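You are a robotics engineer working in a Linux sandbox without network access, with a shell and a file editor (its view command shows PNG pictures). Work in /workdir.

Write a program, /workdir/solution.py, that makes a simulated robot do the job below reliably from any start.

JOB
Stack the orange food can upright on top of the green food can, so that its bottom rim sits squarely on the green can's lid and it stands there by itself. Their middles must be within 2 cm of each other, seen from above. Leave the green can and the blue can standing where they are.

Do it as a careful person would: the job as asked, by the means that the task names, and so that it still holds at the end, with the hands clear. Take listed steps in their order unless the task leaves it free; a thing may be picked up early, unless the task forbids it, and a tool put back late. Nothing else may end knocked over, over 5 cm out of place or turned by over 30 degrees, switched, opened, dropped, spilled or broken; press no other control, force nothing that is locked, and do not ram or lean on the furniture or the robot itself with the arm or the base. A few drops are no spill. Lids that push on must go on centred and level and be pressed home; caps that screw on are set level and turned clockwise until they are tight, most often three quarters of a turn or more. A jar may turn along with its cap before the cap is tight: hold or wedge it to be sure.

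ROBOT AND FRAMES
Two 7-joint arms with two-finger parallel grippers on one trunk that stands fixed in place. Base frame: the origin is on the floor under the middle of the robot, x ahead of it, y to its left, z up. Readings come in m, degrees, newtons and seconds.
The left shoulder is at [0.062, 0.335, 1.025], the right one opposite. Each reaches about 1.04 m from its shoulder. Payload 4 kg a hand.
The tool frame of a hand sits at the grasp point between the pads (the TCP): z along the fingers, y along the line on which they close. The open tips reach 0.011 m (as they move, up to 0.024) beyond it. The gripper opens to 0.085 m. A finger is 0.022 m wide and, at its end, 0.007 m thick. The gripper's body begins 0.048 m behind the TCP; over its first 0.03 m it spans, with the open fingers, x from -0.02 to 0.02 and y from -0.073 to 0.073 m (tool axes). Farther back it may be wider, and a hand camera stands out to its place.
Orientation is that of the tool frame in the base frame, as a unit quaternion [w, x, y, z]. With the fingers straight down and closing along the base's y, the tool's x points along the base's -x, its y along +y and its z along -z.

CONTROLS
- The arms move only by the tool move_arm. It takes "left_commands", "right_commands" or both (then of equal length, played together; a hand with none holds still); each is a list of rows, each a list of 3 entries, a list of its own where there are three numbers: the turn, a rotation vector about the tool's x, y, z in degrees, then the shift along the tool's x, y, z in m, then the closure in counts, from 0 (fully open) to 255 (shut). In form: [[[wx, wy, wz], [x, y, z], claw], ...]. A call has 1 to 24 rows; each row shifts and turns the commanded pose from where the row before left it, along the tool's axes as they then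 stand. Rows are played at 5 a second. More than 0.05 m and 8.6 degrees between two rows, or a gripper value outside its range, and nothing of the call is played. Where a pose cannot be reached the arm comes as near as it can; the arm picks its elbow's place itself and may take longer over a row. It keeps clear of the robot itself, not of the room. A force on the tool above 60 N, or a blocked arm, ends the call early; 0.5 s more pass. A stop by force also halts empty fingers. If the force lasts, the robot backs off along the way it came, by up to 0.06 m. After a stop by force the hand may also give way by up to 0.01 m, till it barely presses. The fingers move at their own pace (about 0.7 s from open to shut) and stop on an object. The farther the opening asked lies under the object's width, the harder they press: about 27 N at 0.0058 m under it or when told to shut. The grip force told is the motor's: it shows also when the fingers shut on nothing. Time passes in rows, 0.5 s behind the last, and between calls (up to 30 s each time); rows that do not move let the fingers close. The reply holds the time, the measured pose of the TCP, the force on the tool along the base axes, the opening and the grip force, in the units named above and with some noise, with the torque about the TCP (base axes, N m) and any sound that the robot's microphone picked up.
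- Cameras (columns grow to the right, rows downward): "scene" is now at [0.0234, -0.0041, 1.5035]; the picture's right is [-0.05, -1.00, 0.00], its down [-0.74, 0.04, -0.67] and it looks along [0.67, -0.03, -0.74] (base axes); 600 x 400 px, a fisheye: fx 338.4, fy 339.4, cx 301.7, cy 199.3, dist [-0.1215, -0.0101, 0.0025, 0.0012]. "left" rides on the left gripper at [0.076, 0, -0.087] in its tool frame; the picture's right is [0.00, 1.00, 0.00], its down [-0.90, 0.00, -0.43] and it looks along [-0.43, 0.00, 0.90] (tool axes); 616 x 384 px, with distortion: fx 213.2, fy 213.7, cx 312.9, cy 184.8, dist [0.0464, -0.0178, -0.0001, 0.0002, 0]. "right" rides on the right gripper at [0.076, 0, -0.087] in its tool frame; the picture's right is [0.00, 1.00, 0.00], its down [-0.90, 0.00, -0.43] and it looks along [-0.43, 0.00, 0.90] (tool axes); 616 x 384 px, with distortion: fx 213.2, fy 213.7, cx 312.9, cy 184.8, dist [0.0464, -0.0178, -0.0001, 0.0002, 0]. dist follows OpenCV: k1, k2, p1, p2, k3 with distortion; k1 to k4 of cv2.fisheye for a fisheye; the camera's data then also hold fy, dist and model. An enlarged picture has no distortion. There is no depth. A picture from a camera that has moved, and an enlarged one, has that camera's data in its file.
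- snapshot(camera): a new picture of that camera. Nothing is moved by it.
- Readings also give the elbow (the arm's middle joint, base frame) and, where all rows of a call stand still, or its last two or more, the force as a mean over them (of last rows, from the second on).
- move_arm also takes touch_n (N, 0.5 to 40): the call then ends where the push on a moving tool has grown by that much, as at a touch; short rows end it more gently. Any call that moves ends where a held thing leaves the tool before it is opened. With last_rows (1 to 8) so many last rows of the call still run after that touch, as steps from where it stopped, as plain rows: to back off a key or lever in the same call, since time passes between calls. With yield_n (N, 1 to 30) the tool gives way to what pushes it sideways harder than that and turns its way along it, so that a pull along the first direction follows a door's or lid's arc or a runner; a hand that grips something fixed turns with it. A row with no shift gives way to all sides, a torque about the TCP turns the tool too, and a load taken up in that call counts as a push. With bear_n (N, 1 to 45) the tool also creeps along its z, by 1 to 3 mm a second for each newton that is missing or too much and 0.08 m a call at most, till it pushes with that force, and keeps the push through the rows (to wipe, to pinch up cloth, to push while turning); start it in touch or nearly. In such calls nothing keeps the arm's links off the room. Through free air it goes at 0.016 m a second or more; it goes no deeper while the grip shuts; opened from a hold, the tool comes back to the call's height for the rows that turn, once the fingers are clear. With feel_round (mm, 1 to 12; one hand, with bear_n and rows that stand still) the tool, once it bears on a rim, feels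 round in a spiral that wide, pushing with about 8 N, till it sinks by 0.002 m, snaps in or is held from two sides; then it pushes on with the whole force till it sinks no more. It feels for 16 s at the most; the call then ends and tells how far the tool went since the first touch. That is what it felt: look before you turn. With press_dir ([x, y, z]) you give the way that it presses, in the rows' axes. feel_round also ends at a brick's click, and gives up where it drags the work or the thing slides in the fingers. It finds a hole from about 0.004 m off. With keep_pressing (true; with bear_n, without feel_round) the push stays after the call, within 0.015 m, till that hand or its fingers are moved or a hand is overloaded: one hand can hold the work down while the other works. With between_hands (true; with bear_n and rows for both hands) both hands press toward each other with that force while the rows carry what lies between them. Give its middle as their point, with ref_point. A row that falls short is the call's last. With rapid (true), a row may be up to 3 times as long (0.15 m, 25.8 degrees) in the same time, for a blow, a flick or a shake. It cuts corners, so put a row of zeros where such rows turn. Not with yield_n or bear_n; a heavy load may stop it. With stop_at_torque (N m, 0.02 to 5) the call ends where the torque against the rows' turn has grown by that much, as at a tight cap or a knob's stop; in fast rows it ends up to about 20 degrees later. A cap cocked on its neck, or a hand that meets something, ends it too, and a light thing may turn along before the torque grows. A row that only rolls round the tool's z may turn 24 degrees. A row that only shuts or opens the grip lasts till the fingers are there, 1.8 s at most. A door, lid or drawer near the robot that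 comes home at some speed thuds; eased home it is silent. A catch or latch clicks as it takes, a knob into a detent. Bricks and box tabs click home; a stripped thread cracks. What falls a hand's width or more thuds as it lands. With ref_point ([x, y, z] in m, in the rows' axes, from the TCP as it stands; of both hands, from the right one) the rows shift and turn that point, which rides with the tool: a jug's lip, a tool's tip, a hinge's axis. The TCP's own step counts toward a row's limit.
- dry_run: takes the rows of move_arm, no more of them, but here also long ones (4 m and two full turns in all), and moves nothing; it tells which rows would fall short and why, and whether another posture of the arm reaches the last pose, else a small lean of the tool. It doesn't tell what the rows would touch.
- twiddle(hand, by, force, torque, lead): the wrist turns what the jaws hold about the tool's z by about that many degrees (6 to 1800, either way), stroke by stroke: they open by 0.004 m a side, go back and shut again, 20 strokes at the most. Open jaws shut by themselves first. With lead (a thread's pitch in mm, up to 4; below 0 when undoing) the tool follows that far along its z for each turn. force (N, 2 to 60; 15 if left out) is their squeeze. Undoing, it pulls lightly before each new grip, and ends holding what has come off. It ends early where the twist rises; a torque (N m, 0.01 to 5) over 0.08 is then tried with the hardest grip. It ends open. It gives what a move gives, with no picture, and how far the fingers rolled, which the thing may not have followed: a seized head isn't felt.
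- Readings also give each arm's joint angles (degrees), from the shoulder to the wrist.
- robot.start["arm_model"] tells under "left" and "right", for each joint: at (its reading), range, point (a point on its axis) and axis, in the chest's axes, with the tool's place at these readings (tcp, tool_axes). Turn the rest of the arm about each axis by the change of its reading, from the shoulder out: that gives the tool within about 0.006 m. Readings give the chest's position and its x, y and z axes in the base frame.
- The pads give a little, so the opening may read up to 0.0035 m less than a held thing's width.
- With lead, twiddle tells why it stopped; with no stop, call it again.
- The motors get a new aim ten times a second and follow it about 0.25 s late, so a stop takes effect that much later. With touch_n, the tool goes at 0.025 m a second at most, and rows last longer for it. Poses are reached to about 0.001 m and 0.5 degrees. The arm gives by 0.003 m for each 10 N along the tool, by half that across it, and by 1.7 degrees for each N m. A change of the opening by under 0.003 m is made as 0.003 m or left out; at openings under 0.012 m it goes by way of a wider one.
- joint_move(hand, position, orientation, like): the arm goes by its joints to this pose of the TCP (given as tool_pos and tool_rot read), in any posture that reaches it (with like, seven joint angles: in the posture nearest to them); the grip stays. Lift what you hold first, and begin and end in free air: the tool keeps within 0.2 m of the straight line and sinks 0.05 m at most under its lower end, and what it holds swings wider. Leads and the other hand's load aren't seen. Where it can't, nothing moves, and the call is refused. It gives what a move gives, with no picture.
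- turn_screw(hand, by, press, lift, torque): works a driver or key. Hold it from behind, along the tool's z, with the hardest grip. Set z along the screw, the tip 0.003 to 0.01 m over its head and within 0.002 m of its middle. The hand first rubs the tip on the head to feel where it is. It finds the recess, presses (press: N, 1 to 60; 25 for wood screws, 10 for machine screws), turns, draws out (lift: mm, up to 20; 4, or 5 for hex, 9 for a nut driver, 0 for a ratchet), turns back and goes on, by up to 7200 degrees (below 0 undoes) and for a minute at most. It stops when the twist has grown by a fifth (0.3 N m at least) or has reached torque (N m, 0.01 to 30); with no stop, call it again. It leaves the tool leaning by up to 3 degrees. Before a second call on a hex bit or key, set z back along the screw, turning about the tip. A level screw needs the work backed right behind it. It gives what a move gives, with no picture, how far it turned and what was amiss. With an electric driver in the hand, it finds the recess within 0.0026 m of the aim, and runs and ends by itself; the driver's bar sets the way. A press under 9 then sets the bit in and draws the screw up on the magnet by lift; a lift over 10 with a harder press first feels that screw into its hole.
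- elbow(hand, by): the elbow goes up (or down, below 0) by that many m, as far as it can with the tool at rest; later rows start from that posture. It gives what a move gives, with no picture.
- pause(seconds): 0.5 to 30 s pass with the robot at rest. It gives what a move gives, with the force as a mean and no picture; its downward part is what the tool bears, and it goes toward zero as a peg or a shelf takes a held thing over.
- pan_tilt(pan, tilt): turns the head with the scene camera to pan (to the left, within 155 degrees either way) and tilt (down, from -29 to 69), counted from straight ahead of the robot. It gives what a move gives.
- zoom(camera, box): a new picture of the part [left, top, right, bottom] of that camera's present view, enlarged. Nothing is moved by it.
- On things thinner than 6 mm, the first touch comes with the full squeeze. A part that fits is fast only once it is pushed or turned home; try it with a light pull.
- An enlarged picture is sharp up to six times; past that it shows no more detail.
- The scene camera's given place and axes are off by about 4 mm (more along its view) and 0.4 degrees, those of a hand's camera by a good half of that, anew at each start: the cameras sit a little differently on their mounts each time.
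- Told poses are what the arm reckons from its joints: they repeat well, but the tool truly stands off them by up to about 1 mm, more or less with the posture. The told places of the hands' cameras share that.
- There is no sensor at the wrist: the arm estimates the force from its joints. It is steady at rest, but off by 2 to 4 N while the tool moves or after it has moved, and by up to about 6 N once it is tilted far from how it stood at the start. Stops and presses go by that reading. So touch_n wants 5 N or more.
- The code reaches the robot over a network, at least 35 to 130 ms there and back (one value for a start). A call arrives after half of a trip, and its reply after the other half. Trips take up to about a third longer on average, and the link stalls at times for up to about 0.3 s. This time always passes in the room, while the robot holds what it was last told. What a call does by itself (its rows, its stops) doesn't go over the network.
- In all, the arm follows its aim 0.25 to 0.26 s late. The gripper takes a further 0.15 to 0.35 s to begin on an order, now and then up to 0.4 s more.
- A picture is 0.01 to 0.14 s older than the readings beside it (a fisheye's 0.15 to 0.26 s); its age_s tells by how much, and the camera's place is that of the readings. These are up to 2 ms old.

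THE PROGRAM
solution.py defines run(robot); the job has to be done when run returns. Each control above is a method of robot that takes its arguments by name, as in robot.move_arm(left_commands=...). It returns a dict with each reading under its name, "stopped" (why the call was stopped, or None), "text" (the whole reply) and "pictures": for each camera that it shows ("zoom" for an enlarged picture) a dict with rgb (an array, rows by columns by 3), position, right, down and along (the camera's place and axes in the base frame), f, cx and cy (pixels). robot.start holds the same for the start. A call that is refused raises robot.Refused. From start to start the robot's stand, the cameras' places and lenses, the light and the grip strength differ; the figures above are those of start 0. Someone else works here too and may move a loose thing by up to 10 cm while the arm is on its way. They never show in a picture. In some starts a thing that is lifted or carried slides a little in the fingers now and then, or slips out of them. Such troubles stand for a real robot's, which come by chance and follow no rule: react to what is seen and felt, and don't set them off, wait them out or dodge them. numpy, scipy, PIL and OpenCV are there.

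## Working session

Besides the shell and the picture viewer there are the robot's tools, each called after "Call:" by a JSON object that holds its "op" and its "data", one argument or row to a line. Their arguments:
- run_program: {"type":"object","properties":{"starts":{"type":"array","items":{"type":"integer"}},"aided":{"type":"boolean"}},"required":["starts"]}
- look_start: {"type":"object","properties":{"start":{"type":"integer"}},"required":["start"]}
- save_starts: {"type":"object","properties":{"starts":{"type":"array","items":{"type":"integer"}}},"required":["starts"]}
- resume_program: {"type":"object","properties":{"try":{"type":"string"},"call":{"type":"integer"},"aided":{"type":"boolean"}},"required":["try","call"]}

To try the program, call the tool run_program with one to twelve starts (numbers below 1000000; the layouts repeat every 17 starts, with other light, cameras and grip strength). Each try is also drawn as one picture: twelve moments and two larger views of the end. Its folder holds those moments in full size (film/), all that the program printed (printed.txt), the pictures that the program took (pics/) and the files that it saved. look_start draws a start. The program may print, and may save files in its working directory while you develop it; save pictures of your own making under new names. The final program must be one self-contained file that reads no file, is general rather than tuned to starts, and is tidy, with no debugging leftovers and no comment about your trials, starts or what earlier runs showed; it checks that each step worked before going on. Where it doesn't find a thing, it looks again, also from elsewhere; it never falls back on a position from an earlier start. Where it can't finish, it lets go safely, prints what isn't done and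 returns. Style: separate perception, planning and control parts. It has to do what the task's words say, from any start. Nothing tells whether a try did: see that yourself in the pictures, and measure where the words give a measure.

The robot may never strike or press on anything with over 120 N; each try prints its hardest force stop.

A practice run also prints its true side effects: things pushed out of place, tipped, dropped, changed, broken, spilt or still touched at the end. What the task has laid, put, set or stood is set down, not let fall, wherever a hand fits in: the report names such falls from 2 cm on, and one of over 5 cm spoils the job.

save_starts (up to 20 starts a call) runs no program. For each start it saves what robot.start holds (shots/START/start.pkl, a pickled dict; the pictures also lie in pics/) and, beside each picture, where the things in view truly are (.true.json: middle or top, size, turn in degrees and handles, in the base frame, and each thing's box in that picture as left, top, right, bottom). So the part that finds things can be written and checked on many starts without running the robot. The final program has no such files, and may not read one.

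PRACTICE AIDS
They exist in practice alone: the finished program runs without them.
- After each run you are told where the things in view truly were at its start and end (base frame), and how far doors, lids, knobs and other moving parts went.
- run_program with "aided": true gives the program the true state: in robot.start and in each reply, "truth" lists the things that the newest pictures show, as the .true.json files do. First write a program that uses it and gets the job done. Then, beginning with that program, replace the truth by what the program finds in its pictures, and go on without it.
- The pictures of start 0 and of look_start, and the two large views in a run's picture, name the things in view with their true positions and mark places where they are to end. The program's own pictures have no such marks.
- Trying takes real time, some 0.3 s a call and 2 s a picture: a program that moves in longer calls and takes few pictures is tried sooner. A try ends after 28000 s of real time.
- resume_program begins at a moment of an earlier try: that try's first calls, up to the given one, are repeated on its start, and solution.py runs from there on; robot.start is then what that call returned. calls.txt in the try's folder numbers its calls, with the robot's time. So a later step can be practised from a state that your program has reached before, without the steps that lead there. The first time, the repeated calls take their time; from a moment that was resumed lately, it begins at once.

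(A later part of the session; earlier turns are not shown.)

```bash
cd /workdir/dev; cat p0_head.py p1_perc.py
```

```text
"""Stack the orange food can on the green one.

The right hand takes the orange can from the side, sets it on the green can and
lets go. The left hand only holds its camera at the side of the work.

Parts: geometry, perception (pictures -> cans), planning (cans -> poses of the
hand), control (poses -> calls of the robot), and the job that ties them up.
"""
from copy import copy
from dataclasses import dataclass, replace

import cv2
import numpy as np
from scipy.ndimage import gaussian_filter1d
from scipy.optimize import least_squares
from scipy.spatial.transform import Rotation

# ================================================================== geometry

UP = np.array([0.0, 0.0, 1.0])


def unit(vectors):
    return vectors / np.maximum(np.linalg.norm(vectors, axis=-1, keepdims=True), 1e-9)


def turn(rotvec):
    return Rotation.from_rotvec(rotvec).as_matrix()


def angle_between(a, b):
    return float(np.degrees(np.arccos(np.clip(unit(a) @ unit(b), -1, 1))))


def swing(a, b):
    """The shortest turn that takes direction a to b, as a rotation vector."""
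    return unit(np.cross(a, b)) * np.radians(angle_between(a, b))


def crosswise(axis):
    """Two unit vectors square to the axis and to each other."""
    return np.linalg.svd(axis[None])[2][1:]


def level_distance(a, b):
    return float(np.linalg.norm((a - b)[:2]))


def heading(yaw):
    return np.array([np.cos(np.radians(yaw)), np.sin(np.radians(yaw)), 0.0])


def grid(low, high, step):
    """All points of a lattice between two corners, one a row."""
    ticks = [np.arange(a, b + step / 2, step) for a, b in zip(low, high)]
    return np.stack(np.meshgrid(*ticks, indexing="ij"), -1).reshape(-1, len(ticks))


@dataclass(frozen=True, eq=False)
class Pose:
    """A frame: its origin, and its axes as the columns of a matrix."""
    position: np.ndarray
    axes: np.ndarray

    def shifted(self, by):
        return Pose(self.position + by, self.axes)

    def to_world(self, points):
        return self.position + np.asarray(points) @ self.axes.T

    def to_local(self, points):
        return (np.asarray(points) - self.position) @ self.axes

    def turned(self, rotation, about):
        return Pose(about + rotation @ (self.position - about), rotation @ self.axes)


@dataclass(frozen=True, eq=False)
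class Cylinder:
    """A can (its axis points to the lid) or a piece of an arm."""
    centre: np.ndarray
    axis: np.ndarray
    radius: float
    height: float

    @staticmethod
    def between(a, b, radius):
        return Cylinder((a + b) / 2, unit(b - a), radius, float(np.linalg.norm(b - a)))

    @property
    def top(self):
        return self.centre + self.axis * self.height / 2

    @property
    def bottom(self):
        return self.centre - self.axis * self.height / 2

    @property
    def tilt(self):
        return angle_between(self.axis, UP)

    @property
    def lying(self):
        return abs(self.tilt - 90) < 45

    def carried(self, start, end):
        """Where it ends up if it rides with a frame from one pose to another."""
        return replace(self, centre=end.to_world(start.to_local(self.centre)),
                       axis=end.axes @ start.axes.T @ self.axis)

    def surface(self):
        """Points all over its side, rims included."""
        angles = np.arange(12)[:, None] * np.pi / 6
        ring = self.radius * np.hstack([np.cos(angles), np.sin(angles)]) @ crosswise(self.axis)
        spine = np.linspace(self.bottom, self.top, int(self.height / 0.02) + 2)
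        return (spine[:, None] + ring).reshape(-1, 3)

    def distance(self, points):
        """From each point to the surface; below zero inside."""
        offset = points - self.centre
        along = offset @ self.axis
        across = np.linalg.norm(offset - along[..., None] * self.axis, axis=-1)
        out = np.stack([across - self.radius, np.abs(along) - self.height / 2], -1)
        return np.linalg.norm(np.maximum(out, 0), axis=-1) + np.minimum(out.max(-1), 0)

    def hides(self, eye, points):
        """Whether it stands on the line of sight to each point."""
        start, ray = eye - self.centre, points - eye
        start_along, ray_along = start @ self.axis, ray @ self.axis + 1e-9
        start_across = start - start_along * self.axis
        ray_across = ray - ray_along[..., None] * self.axis
        a = (ray_across ** 2).sum(-1) + 1e-12
        b = ray_across @ start_across
        square = b * b - a * (start_across @ start_across - self.radius ** 2)
        root = np.sqrt(np.maximum(square, 0))
        ends = [(side * self.height / 2 - start_along) / ray_along for side in (-1, 1)]
        enters = np.maximum(np.maximum((-b - root) / a, np.minimum(*ends)), 0)
        leaves = np.minimum(np.minimum((-b + root) / a, np.maximum(*ends)), 1)
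        return (square > 0) & (enters < leaves)


def hand_shape(tool, opening):
    """The gripper, the wrist and what is mounted on them, as cylinders."""
    pieces = [((0, 0, -0.062), (0, 0, -0.16), 0.038),                 # body
              ((0, 0, -0.16), (0, 0, -0.35), 0.048),                  # wrist
              ((0.08, 0, -0.096), (0.095, 0, -0.128), 0.028),         # camera
              ((0.055, -0.045, -0.18), (0.055, 0.045, -0.18), 0.025),  # sensor housing
              ((-0.04, 0, -0.11), (-0.04, 0, -0.14), 0.018)]          # plug
    for side in (-1, 1):
        pad = side * (opening / 2 + 0.006)
        pieces.append(((0, pad, 0.016), (0, pad, -0.03), 0.011))
        pieces.append(((0, pad + side * 0.008, -0.025), (0, side * 0.05, -0.085), 0.022))
    return [Cylinder.between(*tool.to_world([a, b]), radius) for a, b, radius in pieces]


# ================================================================ perception

USUAL_CAN = Cylinder(np.zeros(3), UP, 0.037, 0.108)   # a 400 g can; the fit measures the size
BEAD = 0.006                                          # bare metal between the label and an end
FLARE, ROUNDING = 0.0005, 0.001                       # the rim: how it stands out, its edge
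HUES = {"orange": (20, 45), "green": (120, 60), "blue": (210, 35), "metal": (235, 75)}
MOUNT_ERROR = {"scene": (0.003, 0.3), "left": (0.0015, 0.17), "right": (0.0015, 0.17)}  # m, deg
EDGE_ERROR = 0.0015         # of one edge point, in m
BRIGHTNESS_WEIGHT = 0.5     # shading and print change the brightness more than the colour


def camera_pose(picture):
    return Pose(np.array(picture["position"]),
                np.stack([picture[key] for key in ("right", "down", "along")], 1))


class View:
    """An enlarged picture, which has no distortion, with its camera's place."""

    def __init__(self, camera, picture, mount, blockers=()):
        self.camera = camera
        self.told = camera_pose(picture)
        self.focal = picture["f"]
        self.middle = np.array([picture["cx"], picture["cy"]]) - 0.5
        self.blockers = list(blockers)
        self.mount, self.pose = mount, self.mounted(mount)
        red, green, blue = cv2.split(np.log(picture["rgb"].astype(np.float32) + 8))
        self.colours = cv2.merge([BRIGHTNESS_WEIGHT * (red + green + blue) / 3,
                                  red - (green + blue) / 2, 0.866 * (green - blue)])

    def mounted(self, mount):
        """The camera's pose if it sits off its told one by this shift and turn."""
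        return Pose(self.told.to_world(mount[:3]), self.told.axes @ turn(mount[3:]))

    def remounted(self, mount):
        view = copy(self)
        view.mount, view.pose = mount, self.mounted(mount)
        return view

    def project(self, points, pose=None):
        local = (pose or self.pose).to_local(points)
        return self.focal * local[..., :2] / np.maximum(local[..., 2:], 1e-3) + self.middle

    def scale(self, point):
        """Pixels for each metre at that point."""
        return self.focal / max(self.pose.to_local(point)[2], 0.05)

    def shows(self, points, others):
        """Which points are in the picture and hidden neither by the arms nor by the
        other things. With `others` None, nothing is taken to hide them."""
        size = np.array(self.colours.shape[1::-1])
        pixels = self.project(points)
        shown = ((pixels > 2) & (pixels < size - 3)).all(-1)
        for blocker in () if others is None else (*self.blockers, *others):
            shown &= ~blocker.hides(self.pose.position, points)
        return shown

    def blurred(self, pixels):
        return cv2.GaussianBlur(self.colours, (0, 0), max(pixels, 0.6))


def sample(image, pixels):
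    """The image's values at a table of pixel places."""
    return cv2.remap(image, pixels.astype(np.float32), None, cv2.INTER_LINEAR,
                     borderMode=cv2.BORDER_REPLICATE)


def likeness(colours, name):
    """How well each colour goes with the named one, from 0 to 1."""
    hue, spread = HUES[name]
    off = (np.degrees(np.arctan2(colours[..., 2], colours[..., 1])) - hue + 180) % 360 - 180
    strength = np.hypot(colours[..., 1], colours[..., 2])
    return np.clip(3 * (1.15 - np.abs(off) / spread), 0, 1) * np.clip(strength / 0.06, 0, 1)


class Aspect:
    """What is seen from one eye of a can that is tried at many centres."""

    def __init__(self, can, centres, eye):
        self.can, self.centres = can, centres[:, None]
        to_eye = eye - self.centres
        along = to_eye @ can.axis
        across = to_eye - along[..., None] * can.axis
        self.front = unit(across)
        self.side = np.cross(can.axis, self.front)
        self.grazing = np.arccos(np.minimum(can.radius / np.linalg.norm(across, axis=-1), 0.99))
        self.near_end = np.sign(along)
        self.end_shown = np.abs(along) > can.height / 2 + 0.15 * np.linalg.norm(to_eye, axis=-1)

    def points(self, angles, heights, outward=0.0):
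        ring = np.cos(angles)[..., None] * self.front + np.sin(angles)[..., None] * self.side
        return (self.centres + (self.can.radius + outward) * ring
                + np.asarray(heights)[..., None] * self.can.axis)

    def outline(self, count):
        """Points on the two flanks, the label's nearer edge and the outer halves of both
        rims; a point a little further along the line for each; which ones exist."""
        spots = (np.arange(count) + 0.5) / count * 2 - 1
        label = self.near_end * (self.can.height / 2 - BEAD)
        rim = self.near_end * (self.can.height / 2 - ROUNDING)
        grazing = self.grazing * np.ones(count)

        def lines(s):
            return np.concatenate([self.points(grazing, s * label),
                                   self.points(-grazing, s * label),
                                   self.points(0.9 * s * grazing, label),
                                   self.points(0.9 * s * grazing, -rim, FLARE),
                                   self.points(np.pi + s * (np.pi - grazing), rim, FLARE)], 1)

        exists = np.ones((len(self.centres), 5 * count), bool)
        exists[:, -count:] = self.end_shown
        return lines(spots), lines(spots + 0.01), exists

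    def label(self):
        angles, heights = grid((-0.6, -0.6), (0.6, 0.6), 0.4).T
        return self.points(angles * self.grazing, heights * self.can.height / 2)

    def end(self):
        return self.points(np.arange(6) * np.pi / 3, self.near_end * self.can.height / 2,
                           -0.4 * self.can.radius)


def normals_of(view, points, further):
    tangents = unit(view.project(further) - view.project(points))
    return np.stack([-tangents[..., 1], tangents[..., 0]], -1)


def shown_mean(values, shown, otherwise):
    """The mean over each row's shown values, drawn to `otherwise` where few are shown."""
    return ((values * shown).sum(-1) + otherwise) / (shown.sum(-1) + 1)


class Matcher:
    """Rates in one view how much a can of some colour seems to be at many places."""

    def __init__(self, view, colour, around, blur):
        self.view = view
        pixels = blur * view.scale(around)
        smooth = view.blurred(pixels)
        self.slopes = [cv2.Sobel(smooth, cv2.CV_32F, *d) * max(pixels, 1) / 8
                       for d in ((1, 0), (0, 1))]
        self.label_map = likeness(smooth, colour).astype(np.float32)
        self.metal_map = likeness(smooth, "metal").astype(np.float32)
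        self.needs_lid = colour == "orange"      # that hue is the wood's too

    def rate(self, can, centres, others):
        """A rating from 0 to 1 for each centre, and the share of its outline in view."""
        view = self.view
        aspect = Aspect(can, centres, view.pose.position)
        points, further, exists = aspect.outline(8)
        shown = exists & view.shows(points, others)
        normals, pixels = normals_of(view, points, further), view.project(points)
        slope_x, slope_y = (sample(slope, pixels) for slope in self.slopes)
        across = np.linalg.norm(slope_x * normals[..., :1] + slope_y * normals[..., 1:], axis=-1)
        along = np.linalg.norm(slope_y * normals[..., :1] - slope_x * normals[..., 1:], axis=-1)
        edge = shown_mean((across - along) / (across + along + 0.02), shown, 0)
        label = aspect.label()
        coloured = shown_mean(sample(self.label_map, view.project(label)),
                              view.shows(label, others), 0.7)
        rating = np.maximum(edge, 0) * np.minimum(coloured / 0.7, 1)
        if self.needs_lid:
            end = aspect.end()
            metal = shown_mean(sample(self.metal_map, view.project(end)),
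                               view.shows(end, others) & aspect.end_shown, 0.7)
            rating *= np.minimum(0.3 + metal, 1)
        return rating, shown.sum(-1) / exists.sum(-1)


def search(views, colour, shapes, centres, others=(), blur=0.003):
    """The best rated can among these shapes at these centres, and its rating."""
    matchers = [Matcher(view, colour, centres.mean(0), blur) for view in views]

    def rate(shape, places, hiding):
        ratings, shares = np.stack([m.rate(shape, places, hiding) for m in matchers], 1)
        return (ratings * shares).sum(0) / np.maximum(shares.sum(0), 0.4 * len(views))

    best, best_rating = None, -1.0
    for shape in shapes:
        places = centres
        if len(places) > 400:
            chunks = np.array_split(places, len(places) // 3000 + 1)
            rough = np.concatenate([rate(shape, chunk, None) for chunk in chunks])
            places = places[np.argsort(-rough)[:400]]
        ratings = rate(shape, places, others)
        if ratings.max() > best_rating:
            best, best_rating = replace(shape, centre=places[ratings.argmax()]), ratings.max()
    return best, float(best_rating)


def find_edges(view, can, others, slack):
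    """The picture's edges along a can's outline, which may be off by `slack` metres.

    Gives the outline's points, their normals in the picture, the edges' pixels and
    their weights; None if too little of the can is in view."""
    aspect = Aspect(can, can.centre[None], view.pose.position)
    points, further, exists = (part[0] for part in aspect.outline(20))
    shown = exists & view.shows(points, others)
    if shown.sum() < 15:
        return None
    points, normals = points[shown], normals_of(view, points[shown], further[shown])
    pixels, scale = view.project(points), view.scale(can.centre)
    step, near = 0.00025 * scale, 6                    # quarter millimetres
    loose = int(slack / 0.00025)
    half = max(4, round(1.5 / step))                   # width on each side of an edge
    offsets = np.arange(-loose - near - half, loose + near + half + 1) * step
    tangents = normals[:, ::-1] * [1, -1]
    image = view.blurred(0.0003 * scale)
    profiles = np.mean([sample(image, (pixels + side * scale * tangents)[:, None]
                               + offsets[:, None] * normals[:, None])
                        for side in np.linspace(-0.0015, 0.0015, 5)], 0)
    kernel = np.r_[-np.ones(half), 0, np.ones(half)][None] / half
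    steps = np.linalg.norm(cv2.filter2D(profiles, -1, kernel), axis=-1)[:, half:-half]
    rows, middle = np.arange(len(points)), loose + near

    shifts = grid((-loose, -loose), (loose, loose), 2)
    shifts = shifts[np.linalg.norm(shifts, axis=1) <= loose]
    places = middle + np.rint(shifts @ normals.T).astype(int)
    places = places[(steps / (steps + 0.1))[rows, places].sum(1).argmax()]

    window = steps[rows[:, None], places[:, None] + np.arange(-near, near + 1)]
    peaks = window.argmax(1)
    weights = window.max(1) / (window.max(1) + 0.05) * (peaks > 0) * (peaks < 2 * near)
    edges = pixels + ((places + peaks - near - middle) * step)[:, None] * normals
    return points, normals, edges, weights


def fit(views, cans, slack, fixed=(), tilting=(), sizing=False):
    """Move the cans, and the cameras on their mounts, till outlines and edges agree.

    `fixed` cans only hide things. The cans whose indices are in `tilting` may tilt,
    and with `sizing` their common size is fitted too. Gives the cans and the views."""
    count = 5 * len(cans)
    spread = np.concatenate(
        [[0.03] * 3 + [0.2 if i in tilting else 1e-7] * 2 for i in range(len(cans))]
        + [[0.002, 0.003] if sizing else [1e-8, 1e-8]]
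        + [np.repeat([shift, np.radians(twist)], 3)
           for shift, twist in (MOUNT_ERROR[view.camera] for view in views)])
    sideways = [crosswise(can.axis) for can in cans]

    def state(scaled):
        values = scaled * spread
        wider, taller = values[count:count + 2]
        moved = [Cylinder(can.centre + own[:3], unit(can.axis + own[3:] @ across),
                          can.radius + wider, can.height + taller)
                 for can, across, own in zip(cans, sideways, values[:count].reshape(-1, 5))]
        return moved, [view.remounted(mount)
                       for view, mount in zip(views, values[count + 2:].reshape(-1, 6))]

    def misfit(scaled, anchors, matches, tolerance):
        moved, seen = state(scaled)
        parts = [scaled]
        for v, i, (points, normals, edges, weights) in matches:
            old, new = anchors[i], moved[i]
            along = (points - old.centre) @ old.axis
            across = points - old.centre - along[:, None] * old.axis
            across = across - (across @ new.axis)[:, None] * new.axis
            points = (new.centre + across * new.radius / old.radius
                      + along[:, None] * new.axis * new.height / old.height)
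            gaps = ((seen[v].project(points) - edges) * normals).sum(1) / seen[v].scale(old.centre)
            softened = np.sign(gaps) * tolerance * np.sqrt(np.log1p((gaps / tolerance) ** 2))
            parts.append(weights * softened / EDGE_ERROR)
        return np.concatenate(parts)

    scaled = np.concatenate([np.zeros(count + 2)] + [view.mount for view in views]) / spread
    for reach in (slack, slack / 2, slack / 4, 0):
        now, seen = state(scaled)
        matches = [(v, i, find_edges(view, can, (*fixed, *now[:i], *now[i + 1:]), reach))
                   for v, view in enumerate(seen) for i, can in enumerate(now)]
        matches = [match for match in matches if match[2] is not None]
        scaled = least_squares(misfit, scaled, args=(now, matches, 0.0007 + reach / 3),
                               ftol=1e-4, max_nfev=15).x
    return state(scaled)


def rating_of(views, colour, can, others=()):
    return search(views, colour, [can], can.centre[None], others, blur=0.0015)[1]
```

```bash
cd /workdir/dev; cat p2_scene.py p3_plan.py
```

```text
WORK_LOW, WORK_HIGH = np.array([0.5, -0.45, 0.8]), np.array([1.1, 0.45, 1.15])   # what is searched
FOUND = 0.3       # the least rating of a can that is really there


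@dataclass
class Layout:
    """The cans by their colours, and the height of the top that they stand on."""
    cans: dict
    counter: float

    def others(self, colour):
        return [can for name, can in self.cans.items() if name != colour]


def level_grid(height, low=WORK_LOW, high=WORK_HIGH, step=0.005):
    return grid((low[0], low[1], height), (high[0], high[1], height), step)


def vacant(centres, can, others):
    """The centres at which that can would not be inside another."""
    for other in others:
        centres = centres[other.distance(centres) > can.radius - 0.008]
    return centres


def locate(views, colour, shapes, centres, others, tilting=False):
    """Search, then fit: the can and its rating."""
    can, _ = search(views, colour, shapes, centres, others)
    (can,), views = fit(views, [can], 0.006, fixed=others, tilting=[0] if tilting else [])
    return can, rating_of(views, colour, can, others)


def find_green(views):
    """The green can, at any height, and the views brought into agreement on it."""
    centres = grid(WORK_LOW, WORK_HIGH, 0.008)
    votes = np.zeros(len(centres))
    for view in views:
        green = likeness(view.blurred(0.008 * view.scale(centres.mean(0))), "green") > 0.5
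        shown = view.shows(centres, None)
        columns, rows = view.project(centres[shown]).astype(int).T
        votes[shown] += green[rows, columns]
    if not (votes >= 2).any():
        return None, views
    can, _ = search(views, "green", [USUAL_CAN], centres[votes >= 2], blur=0.004)
    (can,), views = fit(views, [can], 0.012)
    return (can if rating_of(views, "green", can) > FOUND else None), views


def find_orange(views, shape, counter, others):
    """The orange can, standing on the counter or on another can, or else lying."""
    centres = [vacant(level_grid(counter + shape.height / 2), shape, others)]
    centres += [level_grid(other.top[2] + shape.height / 2, other.top - 0.035, other.top + 0.035)
                for other in others]
    can, rating = locate(views, "orange", [shape], np.concatenate(centres), others)
    if rating < 1.4 * FOUND:
        shapes = [replace(shape, axis=heading(yaw)) for yaw in range(0, 180, 10)]
        centres = vacant(level_grid(counter + shape.radius, step=0.007), shape, others)
        lying, lying_rating = locate(views, "orange", shapes, centres, others, tilting=True)
        if lying_rating > rating:
            can, rating = replace(lying, axis=unit(lying.axis * [1, 1, 0])), lying_rating
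    return can if rating > FOUND else None


def survey(views):
    """Find the cans afresh. Gives the layout, without the cans that were
    not found (None without the green one), and the views brought into agreement."""
    green, views = find_green(views)
    if green is None:
        return None, views
    cans = {"green": green}
    centres = vacant(level_grid(green.centre[2]), green, [green])
    blue, rating = locate(views, "blue", [green], centres, [green])
    if rating > FOUND:
        cans["blue"] = blue
    orange = find_orange(views, green, green.bottom[2], list(cans.values()))
    if orange is not None:
        cans["orange"] = orange
    fitted, views = fit(views, list(cans.values()), 0.004)
    return Layout(dict(zip(cans, fitted)), fitted[0].bottom[2]), views


def resting_guesses(can, within):
    """Shapes and centres for a can that may have been pushed along its support."""
    return [can], level_grid(can.centre[2], can.centre - within, can.centre + within, 0.004)


def held_guesses(can, tool):
    """Shapes and centres for a can that may have slid or swung between the pads."""
    closing = tool.axes[:, 1]
    shapes = [replace(can, axis=turn(closing * np.radians(angle)) @ can.axis)
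              for angle in range(-16, 17, 8)]
    slides = grid((-0.068, -0.016), (0.024, 0.016), 0.004)
    return shapes, can.centre + slides @ [can.axis, np.cross(closing, can.axis)]


def find_again(views, layout, colours, within, holder=None, sizing=False):
    """Those of the named cans that are within that distance of their places in the layout.
    `holder` is the pose of the hand that holds the orange one."""
    cans, tilting = {}, []
    for colour in colours:
        can, held = layout.cans[colour], holder is not None and colour == "orange"
        guesses = held_guesses(can, holder) if held else resting_guesses(can, within)
        free = held or can.lying
        others = [cans.get(name, other) for name, other in layout.cans.items() if name != colour]
        can, rating = locate(views, colour, *guesses, others, tilting=free)
        if rating > FOUND:
            tilting += [len(cans)] * free
            cans[colour] = can
    fixed = [can for name, can in layout.cans.items() if name not in colours]
    fitted = fit(views, list(cans.values()), 0.004, fixed, tilting, sizing)[0] if cans else []
    return dict(zip(cans, fitted))


def label_bands(views, can, others):
    """The fine changes of the label's colour strength from the can's bottom to its lid."""
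    heights = np.linspace(-1, 1, 90) * (can.height / 2 - 2 * BEAD)
    angles, heights = np.meshgrid(np.linspace(-0.7, 0.7, 15), heights, indexing="ij")
    lines = []
    for view in views:
        aspect = Aspect(can, can.centre[None], view.pose.position)
        points = aspect.points(angles.ravel() * aspect.grazing, heights.ravel())
        points = points.reshape(*angles.shape, 3)
        colours = sample(view.blurred(0.0007 * view.scale(can.centre)), view.project(points))
        strength = np.hypot(colours[..., 1], colours[..., 2])
        lines += list(strength[view.shows(points, others).all(1)])
    if not lines:
        return np.zeros(angles.shape[1])
    bands = np.median(lines, 0)
    return gaussian_filter1d(bands, 1.5) - gaussian_filter1d(bands, 6)


def lid_first(views, can, others, upright_bands):
    """The can with its axis toward the lid, told by the bands it showed when it stood."""
    bands = label_bands(views, can, others)
    flipped = unit(bands[::-1]) @ unit(upright_bands) - unit(bands) @ unit(upright_bands)
    doubt = 0.0 if can.lying else 0.4        # a standing can seldom lands on its lid
    return replace(can, axis=-can.axis) if flipped > doubt else can


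class Eyes:
    """Takes enlarged pictures of a place with the head's and the hands' cameras."""

    def __init__(self, robot, arms):
        self.robot, self.arms = robot, arms
        self.lenses = dict(robot.start["pictures"])
        self.mounts = {camera: np.zeros(6) for camera in MOUNT_ERROR}
        self.on_hand = {}
        for side, arm in arms.items():
            camera = camera_pose(self.lenses[side])
            self.on_hand[side] = Pose(arm.pose.to_local(camera.position),
                                      arm.pose.axes.T @ camera.axes)

    def turn_head(self, pan, tilt):
        self.robot.pan_tilt(pan=pan, tilt=tilt)
        self.lenses["scene"] = self.robot.snapshot(camera="scene")["pictures"]["scene"]

    def keep_mounts(self, views):
        self.mounts.update({view.camera: view.mount for view in views})

    def box_around(self, camera, points):
        """The part of the camera's plain picture that holds these points."""
        lens = self.lenses[camera]
        if camera in self.on_hand:
            tool, own = self.arms[camera].pose, self.on_hand[camera]
            local = Pose(tool.to_world(own.position), tool.axes @ own.axes).to_local(points)
        else:
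            local = camera_pose(lens).to_local(points)
        flat = local[:, :2] / np.maximum(local[:, 2:], 0.02)
        if lens.get("model") == "fisheye":
            angle = np.arctan(np.linalg.norm(flat, axis=1, keepdims=True))
            flat = unit(flat) * angle * (1 + lens["dist"][0] * angle ** 2)
        pixels = lens["f"] * flat + [lens["cx"], lens["cy"]]
        size = np.array(lens["rgb"].shape[1::-1])
        low = np.clip(pixels.min(0), 0, size - 100)
        return [int(v) for v in (*low, *np.clip(pixels.max(0), low + 100, size))]

    def look(self, points, cameras=("scene", "left", "right")):
        blockers = [piece for arm in self.arms.values() for piece in arm.shape()]
        views = []
        for camera in cameras:
            reply = self.robot.zoom(camera=camera, box=self.box_around(camera, points))
            views.append(View(camera, reply["pictures"]["zoom"], self.mounts[camera], blockers))
        return views

    def look_at(self, cans, margin, cameras=("scene", "left", "right")):
        grown = [replace(can, radius=can.radius + margin, height=can.height + 0.06) for can in cans]
        return self.look(np.concatenate([can.surface() for can in grown]), cameras)


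# ================================================================== planning

OPEN_WIDTH = 0.085
CARRY_GAP = 0.028                   # under the carried can, over the tops of the others
STAND_OFFS = (0.15, 0.10, 0.06)     # where the hand stops to look on its way to the can
# How far the hand leans to the lid's side (degrees), where it then holds the can (from
# its middle to the lid, in heights) so that the palm stays clear, and what that costs.
HOLDS = ((15, 0.11, 0), (0, 0.05, 20), (30, 0.24, 40), (-15, 0.0, 60), (-30, -0.24, 90))


def tool_pose(position, yaw, pitch):
    """The fingers point along a heading and down by a pitch, with the camera on top."""
    fingers = heading(yaw) * np.cos(np.radians(pitch)) - UP * np.sin(np.radians(pitch))
    closing = np.cross(heading(yaw), UP)
    return Pose(np.array(position), np.stack([np.cross(closing, fingers), closing, fingers], 1))


def route(start, goal, step=0.03, long_roll=False):
    """Poses on a straight way that starts and ends softly, the goal among them.
    The fingers swing the shortest way; the hand rolls about them either way round."""
    swung = swing(start.axes[:, 2], goal.axes[:, 2])
    rest = (turn(swung) @ start.axes).T @ goal.axes
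    roll = np.arctan2(rest[1, 0], rest[0, 0])
    if long_roll:
        roll -= np.copysign(2 * np.pi, roll)
    shift = goal.position - start.position
    steps = max(np.linalg.norm(shift) / step, np.degrees(np.hypot(np.linalg.norm(swung), roll)) / 8)
    parts = np.linspace(0, 1, int(1.5 * steps) + 3)[1:]
    return [Pose(start.position + part * shift,
                 turn(part * swung) @ start.axes @ turn(part * roll * UP))
            for part in parts ** 2 * (3 - 2 * parts)]


def backed_off(tool, by):
    """The hand drawn back along its fingers, though never downward."""
    away = -tool.axes[:, 2]
    return tool.shifted(by * unit(np.array([away[0], away[1], max(away[2], 0)])))


def stood_up(tool, can, bottom, yaw=0.0):
    """The pose of the hand in which its can is upright, turned by yaw, with its bottom there."""
    rotation = turn(UP * np.radians(yaw)) @ turn(swing(can.axis, UP))
    return tool.turned(rotation, can.bottom).shifted(bottom - can.bottom)


@dataclass
class Pick:
    """The way to a can and up with it."""
    transit: list       # from where the hand is to the first stand-off
    grasp: Pose
    lift: list          # from the grasp till the can is upright at carrying height
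    cost: float


class Planner:
    """Chooses poses of the working hand that are in reach and clear of the cans."""

    def __init__(self, shoulder, arm_length, hand_length):
        self.shoulder, self.arm_length, self.hand_length = shoulder, arm_length, hand_length
        origin = Pose(np.zeros(3), np.eye(3))
        self.hand = np.concatenate([piece.surface() for piece in hand_shape(origin, OPEN_WIDTH)])

    def strain(self, poses):
        """0 where the arm is at ease, rising to 1 where it is folded up or stretched out."""
        worst = 0.0
        for pose in poses:
            arm = pose.to_world([0, 0, -self.hand_length]) - self.shoulder
            stretch = np.linalg.norm(arm) / self.arm_length
            bend = angle_between(arm, pose.axes[:, 2])
            worst = max(worst, (0.42 - stretch) / 0.07, (stretch - 0.88) / 0.1, (bend - 85) / 35)
        return worst

    def price(self, poses, obstacles, counter, load=None):
        """The cost of strain and narrowness along these poses; infinite if they are not
        possible. `load` is the points of a held can in the tool's frame."""
        strain = self.strain(poses)
        if strain > 1:
            return np.inf
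        hand = np.concatenate([pose.to_world(self.hand) for pose in poses])
        room = min([can.distance(hand).min() for can in obstacles], default=1.0)
        if load is not None:
            carried = np.concatenate([pose.to_world(load) for pose in poses])
            room = min([room] + [can.distance(carried).min() + 0.006 for can in obstacles])
        headroom = hand[:, 2].min() - counter
        if room < 0.005 or headroom < 0.005:
            return np.inf
        return 40 * strain + 3000 * (max(0.025 - room, 0) + max(0.015 - headroom, 0))

    def yaw_toward(self, point):
        return np.degrees(np.arctan2(*(point - self.shoulder)[1::-1]))

    def grasps(self, can, yaw):
        """Poses with the pads across the can, and their costs; `yaw` is the liked heading."""
        liked = unit(-UP + can.axis * can.axis[2]) if can.lying else heading(yaw)
        for angle in range(-20, 21, 5) if can.lying else range(-70, 71, 5):
            inward = turn(can.axis * np.radians(angle)) @ liked
            for lean, along, cost in HOLDS:
                fingers = inward * np.cos(np.radians(lean)) - can.axis * np.sin(np.radians(lean))
                closing = np.cross(inward, can.axis if can.tilt < 135 else -can.axis)
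                axes = np.stack([np.cross(closing, fingers), closing, fingers], 1)
                yield Pose(can.centre + can.axis * along * can.height, axes), cost + abs(angle)

    def lifts(self, grasp, can, bottom):
        """Ways from a grasp till the can is upright with its bottom there."""
        if can.tilt < 45:
            yield route(grasp, grasp.shifted(UP * (bottom - can.bottom)[2]))
            return
        raised = grasp.shifted(UP * 0.045)
        fingers = stood_up(grasp, can, bottom).axes[:, 2]
        yaw = self.yaw_toward(bottom) - np.degrees(np.arctan2(fingers[1], fingers[0]))
        for extra in (10, 35, -15):
            upright = stood_up(grasp, can, bottom, yaw + extra)
            for long_roll in (False, True):
                yield route(grasp, raised) + route(raised, upright, long_roll=long_roll)

    def picks(self, tool, layout):
        """The possible ways to take the orange can, the best first."""
        can, green, others = layout.cans["orange"], layout.cans["green"], layout.others("orange")
        bottom = np.array([*can.centre[:2], green.top[2] + CARRY_GAP])
        picks = []
        for grasp, cost in self.grasps(can, self.yaw_toward(green.centre)):
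            stops = [backed_off(grasp, by) for by in stand_offs(can)]
            cost += self.price([*stops, backed_off(grasp, 0.03), grasp], others, layout.counter)
            if cost == np.inf:
                continue
            load = grasp.to_local(can.surface())
            transits = [(self.price(way, [can, *others], layout.counter) + len(way), way)
                        for way in (route(tool, stops[0], long_roll=long) for long in (False, True))]
            lifts = [(self.price(way, others, layout.counter, load) + len(way), way)
                     for way in self.lifts(grasp, can, bottom)]
            for lift_cost, lift in sorted(lifts, key=lambda entry: entry[0])[:2]:
                if lift_cost < np.inf and self.hover(lift[-1], can.carried(grasp, lift[-1]), layout):
                    picks += [Pick(transit, grasp, lift, cost + lift_cost + transit_cost)
                              for transit_cost, transit in transits if transit_cost < np.inf]
        return sorted(picks, key=lambda pick: pick.cost)

    def hover(self, tool, can, layout):
        """The pose that holds the can upright over the green one, or None."""
        green, others = layout.cans["green"], layout.others("orange")
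        if can.tilt < 2:
            can = replace(can, axis=UP)
        best, best_cost = None, np.inf
        for yaw in sorted(range(-60, 61, 10), key=abs):
            if abs(yaw) < best_cost:
                seated = stood_up(tool, can, green.top, yaw)
                above = seated.shifted(UP * CARRY_GAP)
                cost = abs(yaw) + self.price([above, seated, backed_off(seated, STAND_OFFS[1])],
                                             others, layout.counter)
                if cost < best_cost:
                    best, best_cost = above, cost
        return best


def stand_offs(can):
    return STAND_OFFS[1:] if can.lying else STAND_OFFS


def carry_route(tool, goal):
    """Up first if the goal is higher, across, and only then down."""
    rise = UP * (goal.position - tool.position)[2]
    corner = tool.shifted(rise) if rise[2] > 0 else goal.shifted(-rise)
    if abs(rise[2]) < 0.005:
        return route(tool, goal)
    return route(tool, corner) + route(corner, goal)


def descent(tool, gap):
    """Straight down to a support that is expected `gap` below, slowly near it, and a bit past."""
    slow_from = max(gap - 0.008, 0)
    depths = np.r_[np.arange(0.006, slow_from, 0.006), np.arange(slow_from, gap + 0.008, 0.002) + 0.002]
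    return [tool.shifted(-UP * depth) for depth in depths]
```

```bash
cd /workdir/dev; cat p4_ctl.py p5_job.py dbg.py
```

```text
# =================================================================== control

OPEN, SHUT = 0, 255
MAX_ROWS = 24
TOUCH_FORCE = 6.0


class Arm:
    """One arm: its readings, and its moves as lists of poses of the tool."""

    def __init__(self, robot, side):
        self.robot, self.side = robot, side
        self.reading = robot.start
        self.closure = OPEN

    @property
    def pose(self):
        w, x, y, z = self.reading[f"{self.side}_tool_rot"]
        return Pose(np.array(self.reading[f"{self.side}_tool_pos"]),
                    Rotation.from_quat([x, y, z, w]).as_matrix())

    @property
    def opening(self):
        return self.reading[f"{self.side}_gripper_width"]

    def shape(self):
        wrist, elbow = self.pose.to_world([0, 0, -0.31]), np.array(self.reading[f"{self.side}_elbow"])
        return hand_shape(self.pose, self.opening) + [Cylinder.between(wrist, elbow, 0.05)]

    def dimensions(self):
        """The shoulder's place, the length from there to the wrist, and on to the TCP."""
        start = self.robot.start
        model = start["arm_model"][self.side]
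        shoulder, elbow, wrist = np.array(model["point"])[[1, 3, 5]]
        return (start["chest position"] + shoulder @ np.array(start["chest axes"]),
                np.linalg.norm(elbow - shoulder) + np.linalg.norm(wrist - elbow),
                np.linalg.norm(model["tcp"] - wrist))

    def rows(self, poses):
        return [[Rotation.from_matrix(a.axes.T @ b.axes).as_rotvec(degrees=True).tolist(),
                 a.to_local(b.position).tolist(), self.closure]
                for a, b in zip([self.pose, *poses], poses)]

    def play(self, rows, **options):
        """Play the rows; gives the reason if they were stopped early, else None."""
        for first in range(0, len(rows), MAX_ROWS):
            commands = {f"{self.side}_commands": rows[first:first + MAX_ROWS]}
            self.reading = self.robot.move_arm(**commands, **options)
            if self.reading["stopped"]:
                return self.reading["stopped"]
        return None

    def can_follow(self, poses):
        picked = np.unique(np.linspace(0, len(poses) - 1, MAX_ROWS).round().astype(int))
        rows = self.rows([poses[i] for i in picked])
        try:
            reply = self.robot.dry_run(**{f"{self.side}_commands": rows})
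        except self.robot.Refused:
            return False
        return "every row is in reach" in reply["text"]

    def follow(self, poses):
        """Whether the hand got to the last pose without a stop."""
        stopped = self.play(self.rows(poses))
        return not stopped and np.linalg.norm(self.pose.position - poses[-1].position) < 0.008

    def feel_along(self, poses):
        """Whether the move ended early, as it does at a touch."""
        return self.play(self.rows(poses), touch_n=TOUCH_FORCE) is not None

    def jump(self, pose, posture):
        """By the joints, through free air, into the posture nearest to the given one."""
        x, y, z, w = Rotation.from_matrix(pose.axes).as_quat().tolist()
        self.reading = self.robot.joint_move(hand=self.side, position=pose.position.tolist(),
                                             orientation=[w, x, y, z], like=posture)

    def set_fingers(self, closure):
        self.closure = closure
        self.play([[[0, 0, 0], [0, 0, 0], closure]])

    def holds(self, can):
        return self.closure == SHUT and abs(self.opening - 2 * can.radius) < 0.007


# ======================================================================= job

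ATTEMPTS = 14
CENTRED = 0.008         # the finished stack's cans may be this far apart, seen from above
POSTURES = {"left": [-25, 20, 16, 105, 95, -80, -52], "right": [10, 0, 20, 128, 60, -30, -45]}
# Where to look from: the head's pan and tilt, and the hands. The first is the resting place.
STATIONS = (
    ((0, 35), {"left": tool_pose((0.58, 0.33, 1.15), -55, 15),
               "right": tool_pose((0.56, -0.27, 1.15), 20, 20)}),
    ((-12, 38), {"left": tool_pose((0.56, 0.24, 1.22), -40, 25),
                 "right": tool_pose((0.58, -0.42, 1.20), 35, 25)}),
    ((12, 38), {"left": tool_pose((0.58, 0.40, 1.20), -35, 25),
                "right": tool_pose((0.58, -0.20, 1.22), 20, 30)}),
)


class Setback(Exception):
    """A step did not work; the hand draws back and the job goes on from a fresh look."""


class Stuck(Exception):
    """The job cannot be finished."""


class Stacker:
    def __init__(self, robot):
        self.robot = robot
        self.arms = {side: Arm(robot, side) for side in ("left", "right")}
        self.arm = self.arms["right"]
        self.eyes = Eyes(robot, self.arms)
        self.planner = Planner(*self.arm.dimensions())
        self.layout = None
        self.bands = None       # of the orange label, as first seen
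        self.pick = None        # the way that the can in the hand came
        self.seen_from = None   # the hand's pose when the can in it was last seen

    # ---- looking

    def take_station(self, station):
        head, poses = station
        for side, arm in self.arms.items():
            self.bring(arm, poses[side])
        self.eyes.turn_head(*head)

    def bring(self, arm, goal):
        """Move an empty hand that is in free air to a pose."""
        off = np.linalg.norm(arm.pose.position - goal.position)
        if off < 0.005 and np.allclose(arm.pose.axes, goal.axes, atol=0.03):
            return
        way = route(arm.pose, goal)
        if angle_between(arm.pose.axes[:, 0], goal.axes[:, 0]) < 60 and arm.can_follow(way):
            if not arm.follow(way):
                raise Stuck(f"the {arm.side} arm was stopped on its way")
            return
        if arm.pose.position[2] < goal.position[2]:
            arm.follow(route(arm.pose, Pose(goal.position, arm.pose.axes)))
        arm.jump(goal, POSTURES[arm.side])

    def survey_from(self, station):
        """Whether the green and the orange can were found from there."""
        self.take_station(station)
        corners = grid((0, 0, 0.4), (1, 1, 0.6), 1) * (WORK_HIGH - WORK_LOW) + WORK_LOW
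        layout, views = survey(self.eyes.look(corners))
        if layout is None or "orange" not in layout.cans:
            return False
        self.eyes.keep_mounts(views)
        views = self.eyes.look_at(layout.cans.values(), 0.04)
        cans = find_again(views, layout, list(layout.cans), 0.02, sizing=True)
        if not {"green", "orange"} <= cans.keys():
            return False
        layout = Layout({**layout.cans, **cans}, cans["green"].bottom[2])
        can, others = cans["orange"], layout.others("orange")
        if self.bands is None:
            self.bands = label_bands(views, can, others)
        layout.cans["orange"] = lid_first(views, can, others, self.bands)
        self.layout = layout
        return True

    def look_over(self):
        """Find the cans, from other places if need be, and end at the resting place."""
        if self.survey_from(STATIONS[0]):
            return
        found = any(self.survey_from(station) for station in STATIONS[1:])
        if found:
            self.take_station(STATIONS[0])
        elif not self.survey_from(STATIONS[0]):
            raise Stuck("the orange can and the standing green can are not both to be seen")

    def check_unmoved(self, colours, cameras):
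        """Look at resting cans again; small corrections are taken into the layout."""
        cans = self.layout.cans
        views = self.eyes.look_at([cans[colour] for colour in colours], 0.04, cameras)
        found = find_again(views, self.layout, colours, 0.02)
        for colour in colours:
            if colour not in found or level_distance(found[colour].centre, cans[colour].centre) > 0.008:
                raise Setback(f"the {colour} can is no longer where it was")
        if found["orange"].lying:
            found["orange"] = replace(found["orange"], axis=unit(found["orange"].axis * [1, 1, 0]))
        cans.update(found)

    def look_at_load(self):
        """Measure the can in the hand and the green can; gives both."""
        cans, tool = self.layout.cans, self.arm.pose
        cans["orange"] = cans["orange"].carried(self.seen_from, tool)
        self.seen_from = tool
        for margin, within in ((0.05, 0.02), (0.15, 0.12)):
            self.check_grip()
            views = self.eyes.look_at([cans["orange"], cans["green"]], margin)
            found = find_again(views, self.layout, ["orange", "green"], within, holder=tool)
            if len(found) == 2:
                cans.update(found)
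                return found["orange"], found["green"]
        raise Setback("the carried can and the green can are not both to be seen")

    # ---- steps

    def check_grip(self):
        if not self.arm.holds(self.layout.cans["orange"]):
            raise Setback("the can slipped out of the fingers")

    def carry_along(self, poses):
        arrived = self.arm.follow(poses)
        self.check_grip()
        if not arrived:
            raise Setback("the arm was stopped with the can")

    def choose_pick(self):
        for pick in self.planner.picks(self.arm.pose, self.layout)[:40]:
            if self.arm.can_follow([*pick.transit, *route(pick.transit[-1], pick.grasp), *pick.lift]):
                return pick
        raise Stuck("the hand has no clear way to the orange can")

    def take(self, pick):
        """Close in on the can, looking at each stop, and shut the fingers on it."""
        cans = self.layout.cans
        planned = cans["orange"]

        def grasp():
            now = cans["orange"]
            pose = pick.grasp.turned(turn(swing(planned.axis, now.axis)), planned.centre)
            return pose.shifted((now.centre - planned.centre) * [1, 1, 0])

        for stop, by in enumerate(stand_offs(planned)):
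            way = route(self.arm.pose, backed_off(grasp(), by)) if stop else pick.transit
            if not self.arm.follow(way):
                raise Setback("the arm was stopped on its way to the can")
            if by > STAND_OFFS[-1]:
                self.check_unmoved(["green", "orange"], ("scene", "left", "right"))
            else:
                self.check_unmoved(["orange"], ("left", "right"))
        if not self.arm.follow(route(self.arm.pose, grasp(), step=0.02)):
            raise Setback("the hand did not get around the can")
        self.arm.set_fingers(SHUT)
        if not self.arm.holds(planned):
            raise Setback("the fingers did not shut on the can")
        self.seen_from = self.arm.pose
        shift = self.arm.pose.position - pick.grasp.position
        self.pick = replace(pick, grasp=self.arm.pose, lift=[pose.shifted(shift) for pose in pick.lift])

    def lift(self):
        self.carry_along(self.pick.lift)
        can, _ = self.look_at_load()
        along = (self.arm.pose.position - can.centre) @ can.axis
        if abs(along) > can.height / 2 - 0.014 or can.tilt > 15:
            raise Setback("the can has slid too far in the fingers")

    def bring_over_green(self):
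        cans = self.layout.cans
        can = cans["orange"]
        for _ in range(5):
            goal = self.planner.hover(self.arm.pose, can, self.layout)
            if goal is None:
                raise Setback("the green can is out of reach with this grip")
            self.carry_along(carry_route(self.arm.pose, goal))
            can, green = self.look_at_load()
            if level_distance(can.bottom, green.top) < 0.003 and can.tilt < 3:
                return
        raise Setback("the can could not be lined up over the green one")

    def seat(self):
        """Lower the can till it is both felt and seen to rest on the green one."""
        can, green = self.layout.cans["orange"], self.layout.cans["green"]
        for _ in range(4):
            touched = self.arm.feel_along(descent(self.arm.pose, (can.bottom - green.top)[2]))
            can, green = self.look_at_load()
            if level_distance(can.bottom, green.top) > CENTRED or can.tilt > 6:
                self.bring_over_green()
                can, green = self.layout.cans["orange"], self.layout.cans["green"]
            elif touched and (can.bottom - green.top)[2] < 0.005:
                self.pick = None
                return
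        raise Setback("the can did not come to rest on the green one")

    def put_back(self):
        """Set the can in the hand down as it stood or lay where it was taken."""
        arm, pick, layout = self.arm, self.pick, self.layout
        can = layout.cans["orange"].carried(self.seen_from, arm.pose)
        if angle_between(pick.grasp.axes[:, 2], pick.lift[-1].axes[:, 2]) > 20:
            low = next(i for i, pose in enumerate(pick.lift)
                       if pose.position[2] > pick.grasp.position[2] + 0.04)
            arm.follow(carry_route(arm.pose, pick.lift[-1]) + pick.lift[low:-1][::-1])
        elif level_distance(arm.pose.position, pick.grasp.position) > 0.02:
            clear = max(layout.cans["green"].top[2] + CARRY_GAP - can.bottom[2], 0)
            above = np.array([*pick.grasp.position[:2], arm.pose.position[2] + clear])
            arm.follow(carry_route(arm.pose, Pose(above, pick.grasp.axes)))
        for _ in range(3):
            can = layout.cans["orange"].carried(self.seen_from, arm.pose)
            below = [other.top[2] for other in layout.others("orange")
                     if level_distance(other.centre, can.centre) < other.radius]
            gap = can.surface()[:, 2].min() - max([layout.counter, *below])
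            if gap < 0.005 or not arm.holds(can):
                return
            arm.feel_along(descent(arm.pose, gap))

    def let_go(self):
        """Leave nothing in the hand, open it and draw it back from the cans."""
        if self.pick is not None and self.arm.holds(self.layout.cans["orange"]):
            self.put_back()
        self.pick = None
        if self.arm.closure != OPEN:
            self.arm.set_fingers(OPEN)
        rest = STATIONS[0][1]["right"]
        if np.linalg.norm(self.arm.pose.position - rest.position) > 0.02:
            back = backed_off(self.arm.pose, STAND_OFFS[1])
            rise = UP * np.clip(rest.position[2] - back.position[2], 0, 0.08)
            self.arm.follow(route(self.arm.pose, back, step=0.02) + route(back, back.shifted(rise)))

    def stack_offset(self):
        """How far the stacked cans' middles are apart from above; None if not stacked."""
        can, green = self.layout.cans["orange"], self.layout.cans["green"]
        offset = level_distance(can.centre, green.centre)
        resting = can.tilt < 5 and abs((can.bottom - green.top)[2]) < 0.008
        return offset if resting and offset < green.radius else None

    def work(self):
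        self.look_over()
        for _ in range(ATTEMPTS):
            try:
                self.take(self.choose_pick())
                self.lift()
                self.bring_over_green()
                self.seat()
            except Setback as setback:
                print(f"Starting over: {setback}.")
            self.let_go()
            self.look_over()
            offset = self.stack_offset()
            if offset is not None and offset < CENTRED:
                return offset
        raise Stuck(f"the stack did not stand after {ATTEMPTS} attempts")


def run(robot):
    stacker = Stacker(robot)
    try:
        offset = stacker.work()
        print(f"Done: the orange can stands on the green one, {1000 * offset:.0f} mm off its middle.")
    except (Stuck, robot.Refused) as reason:
        if stacker.arm.closure == SHUT:
            stacker.let_go()
        print(f"Not done: the orange can is not known to stand on the green one; {reason}.")


# ---------------- development wrapper
import pickle as _pk, traceback as _tb
_run = run
def run(robot):
    global locate
    LOG = open('log.txt', 'w'); looks = []; T = {}
    np.set_printoptions(precision=1, suppress=True, linewidth=200)
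    def log(*a): print(*a, file=LOG, flush=True)
    N = {'peac': 'orange', 'saue': 'green', 'swee': 'blue'}
    class Proxy:
        start = robot.start; Refused = robot.Refused
        def __getattr__(s, name):
            def call(**k):
                r = getattr(robot, name)(**k)
                for t in r.get('truth', []):
                    if t['name'][:4] in N: T[N[t['name'][:4]]] = t
                if name in ('move_arm', 'joint_move'):
                    log(' ', name, r['time'], (r['stopped'] or '')[11:62], r['right_tool_pos'], r['right_wrist_force'], r['right_gripper_width'], r['right_finger_force'], np.array(r['right_joint angles']).round(), *([T['orange']['centre'], T['orange'].get('tilt')] if T else []))
                if name == 'dry_run' and 'every row is in reach' not in r['text']: log('  dry', r['text'][:200].replace('\n', ' '))
                return r
            return call
    R = []; _loc = locate
    def locate(*a, **k):
        r = _loc(*a, **k); R.append((a[1][0], round(r[1], 2))); return r
    _look = Eyes.look
    def look(s, *a, **k):
        v = _look(s, *a, **k); looks.append(([(x.camera, x.picture, x.mount, [(b.centre, b.axis, b.radius, b.height) for b in x.blockers]) for x in v], dict(T))); return v
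    Eyes.look = look
    _init = View.__init__
    def init(s, camera, picture, *a): _init(s, camera, picture, *a); s.picture = picture
    View.__init__ = init
    def wrap(name):
        f = getattr(Stacker, name)
        def g(s, *a, **k):
            R.clear()
            try: return f(s, *a, **k)
            except Exception as e:
                log(name, 'RAISED', repr(e)); raise
            finally:
                if s.layout and name != 'choose_pick':
                    log(name, len(looks) - 1, R, *[f"{c[0]}:{(x.centre - T[c]['centre']) * 1e3 if c in T else x.centre * 1e3} t{x.tilt:.0f}" for c, x in s.layout.cans.items()])
        setattr(Stacker, name, g)
    for n in ('survey_from', 'check_unmoved', 'look_at_load', 'put_back', 'choose_pick'): wrap(n)
    try:
        if 'prelude' in globals(): prelude(Proxy(), log)
        else: _run(Proxy())
    finally: _pk.dump(looks, open('looks.pkl', 'wb'))
```

Call:
{"op": "run_program", "data": {
  "starts": [0,1],
  "aided": true
}}

```text
start 0: the program ran to its end; ended at 101 s after 75 calls; force stops 0; side effects: none; picture: runs/008_start0/film.png
truly, at the start (base frame, m): peaches can middle [0.75, -0.14, 0.984], turned 0.0 degrees; sauerkraut can middle [0.78, 0.04, 0.984], turned 0.0 degrees
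truly, at the end (base frame, m): peaches can middle [0.78, 0.042, 1.092], turned 3.0 degrees; sauerkraut can middle [0.78, 0.04, 0.984], turned 0.0 degrees; grey bowl middle [0.935, 0.397, 0.962], turned 0.0 degrees; foil ball middle [0.969, 0.252, 0.941], turned 3.0 degrees
truly, parts that move: drawer unit top drawer slides from 0 (shut) to 400 (open) mm: 0 at the start, 0 to 0 on the way, 0 at the end
Starting over: the can slipped out of the fingers.
Done: the orange can stands on the green one, 2 mm off its middle.

start 1: the program ran to its end; ended at 88 s after 68 calls; force stops 0; side effects: none; picture: runs/008_start1/film.png
truly, at the start (base frame, m): peaches can middle [0.75, -0.09, 0.984], turned 0.0 degrees; sauerkraut can middle [0.78, 0.09, 0.984], turned 0.0 degrees
truly, at the end (base frame, m): peaches can middle [0.778, 0.09, 1.092], turned 0.0 degrees; sauerkraut can middle [0.78, 0.09, 0.984], turned 0.0 degrees; grey bowl middle [0.935, 0.447, 0.962], turned 0.0 degrees; foil ball middle [0.969, 0.302, 0.941], turned 3.0 degrees
truly, parts that move: drawer unit top drawer slides from 0 (shut) to 400 (open) mm: 0 at the start, 0 to 0 on the way, 0 at the end
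Starting over: the orange can is no longer where it was.
Done: the orange can stands on the green one, 2 mm off its middle.
```

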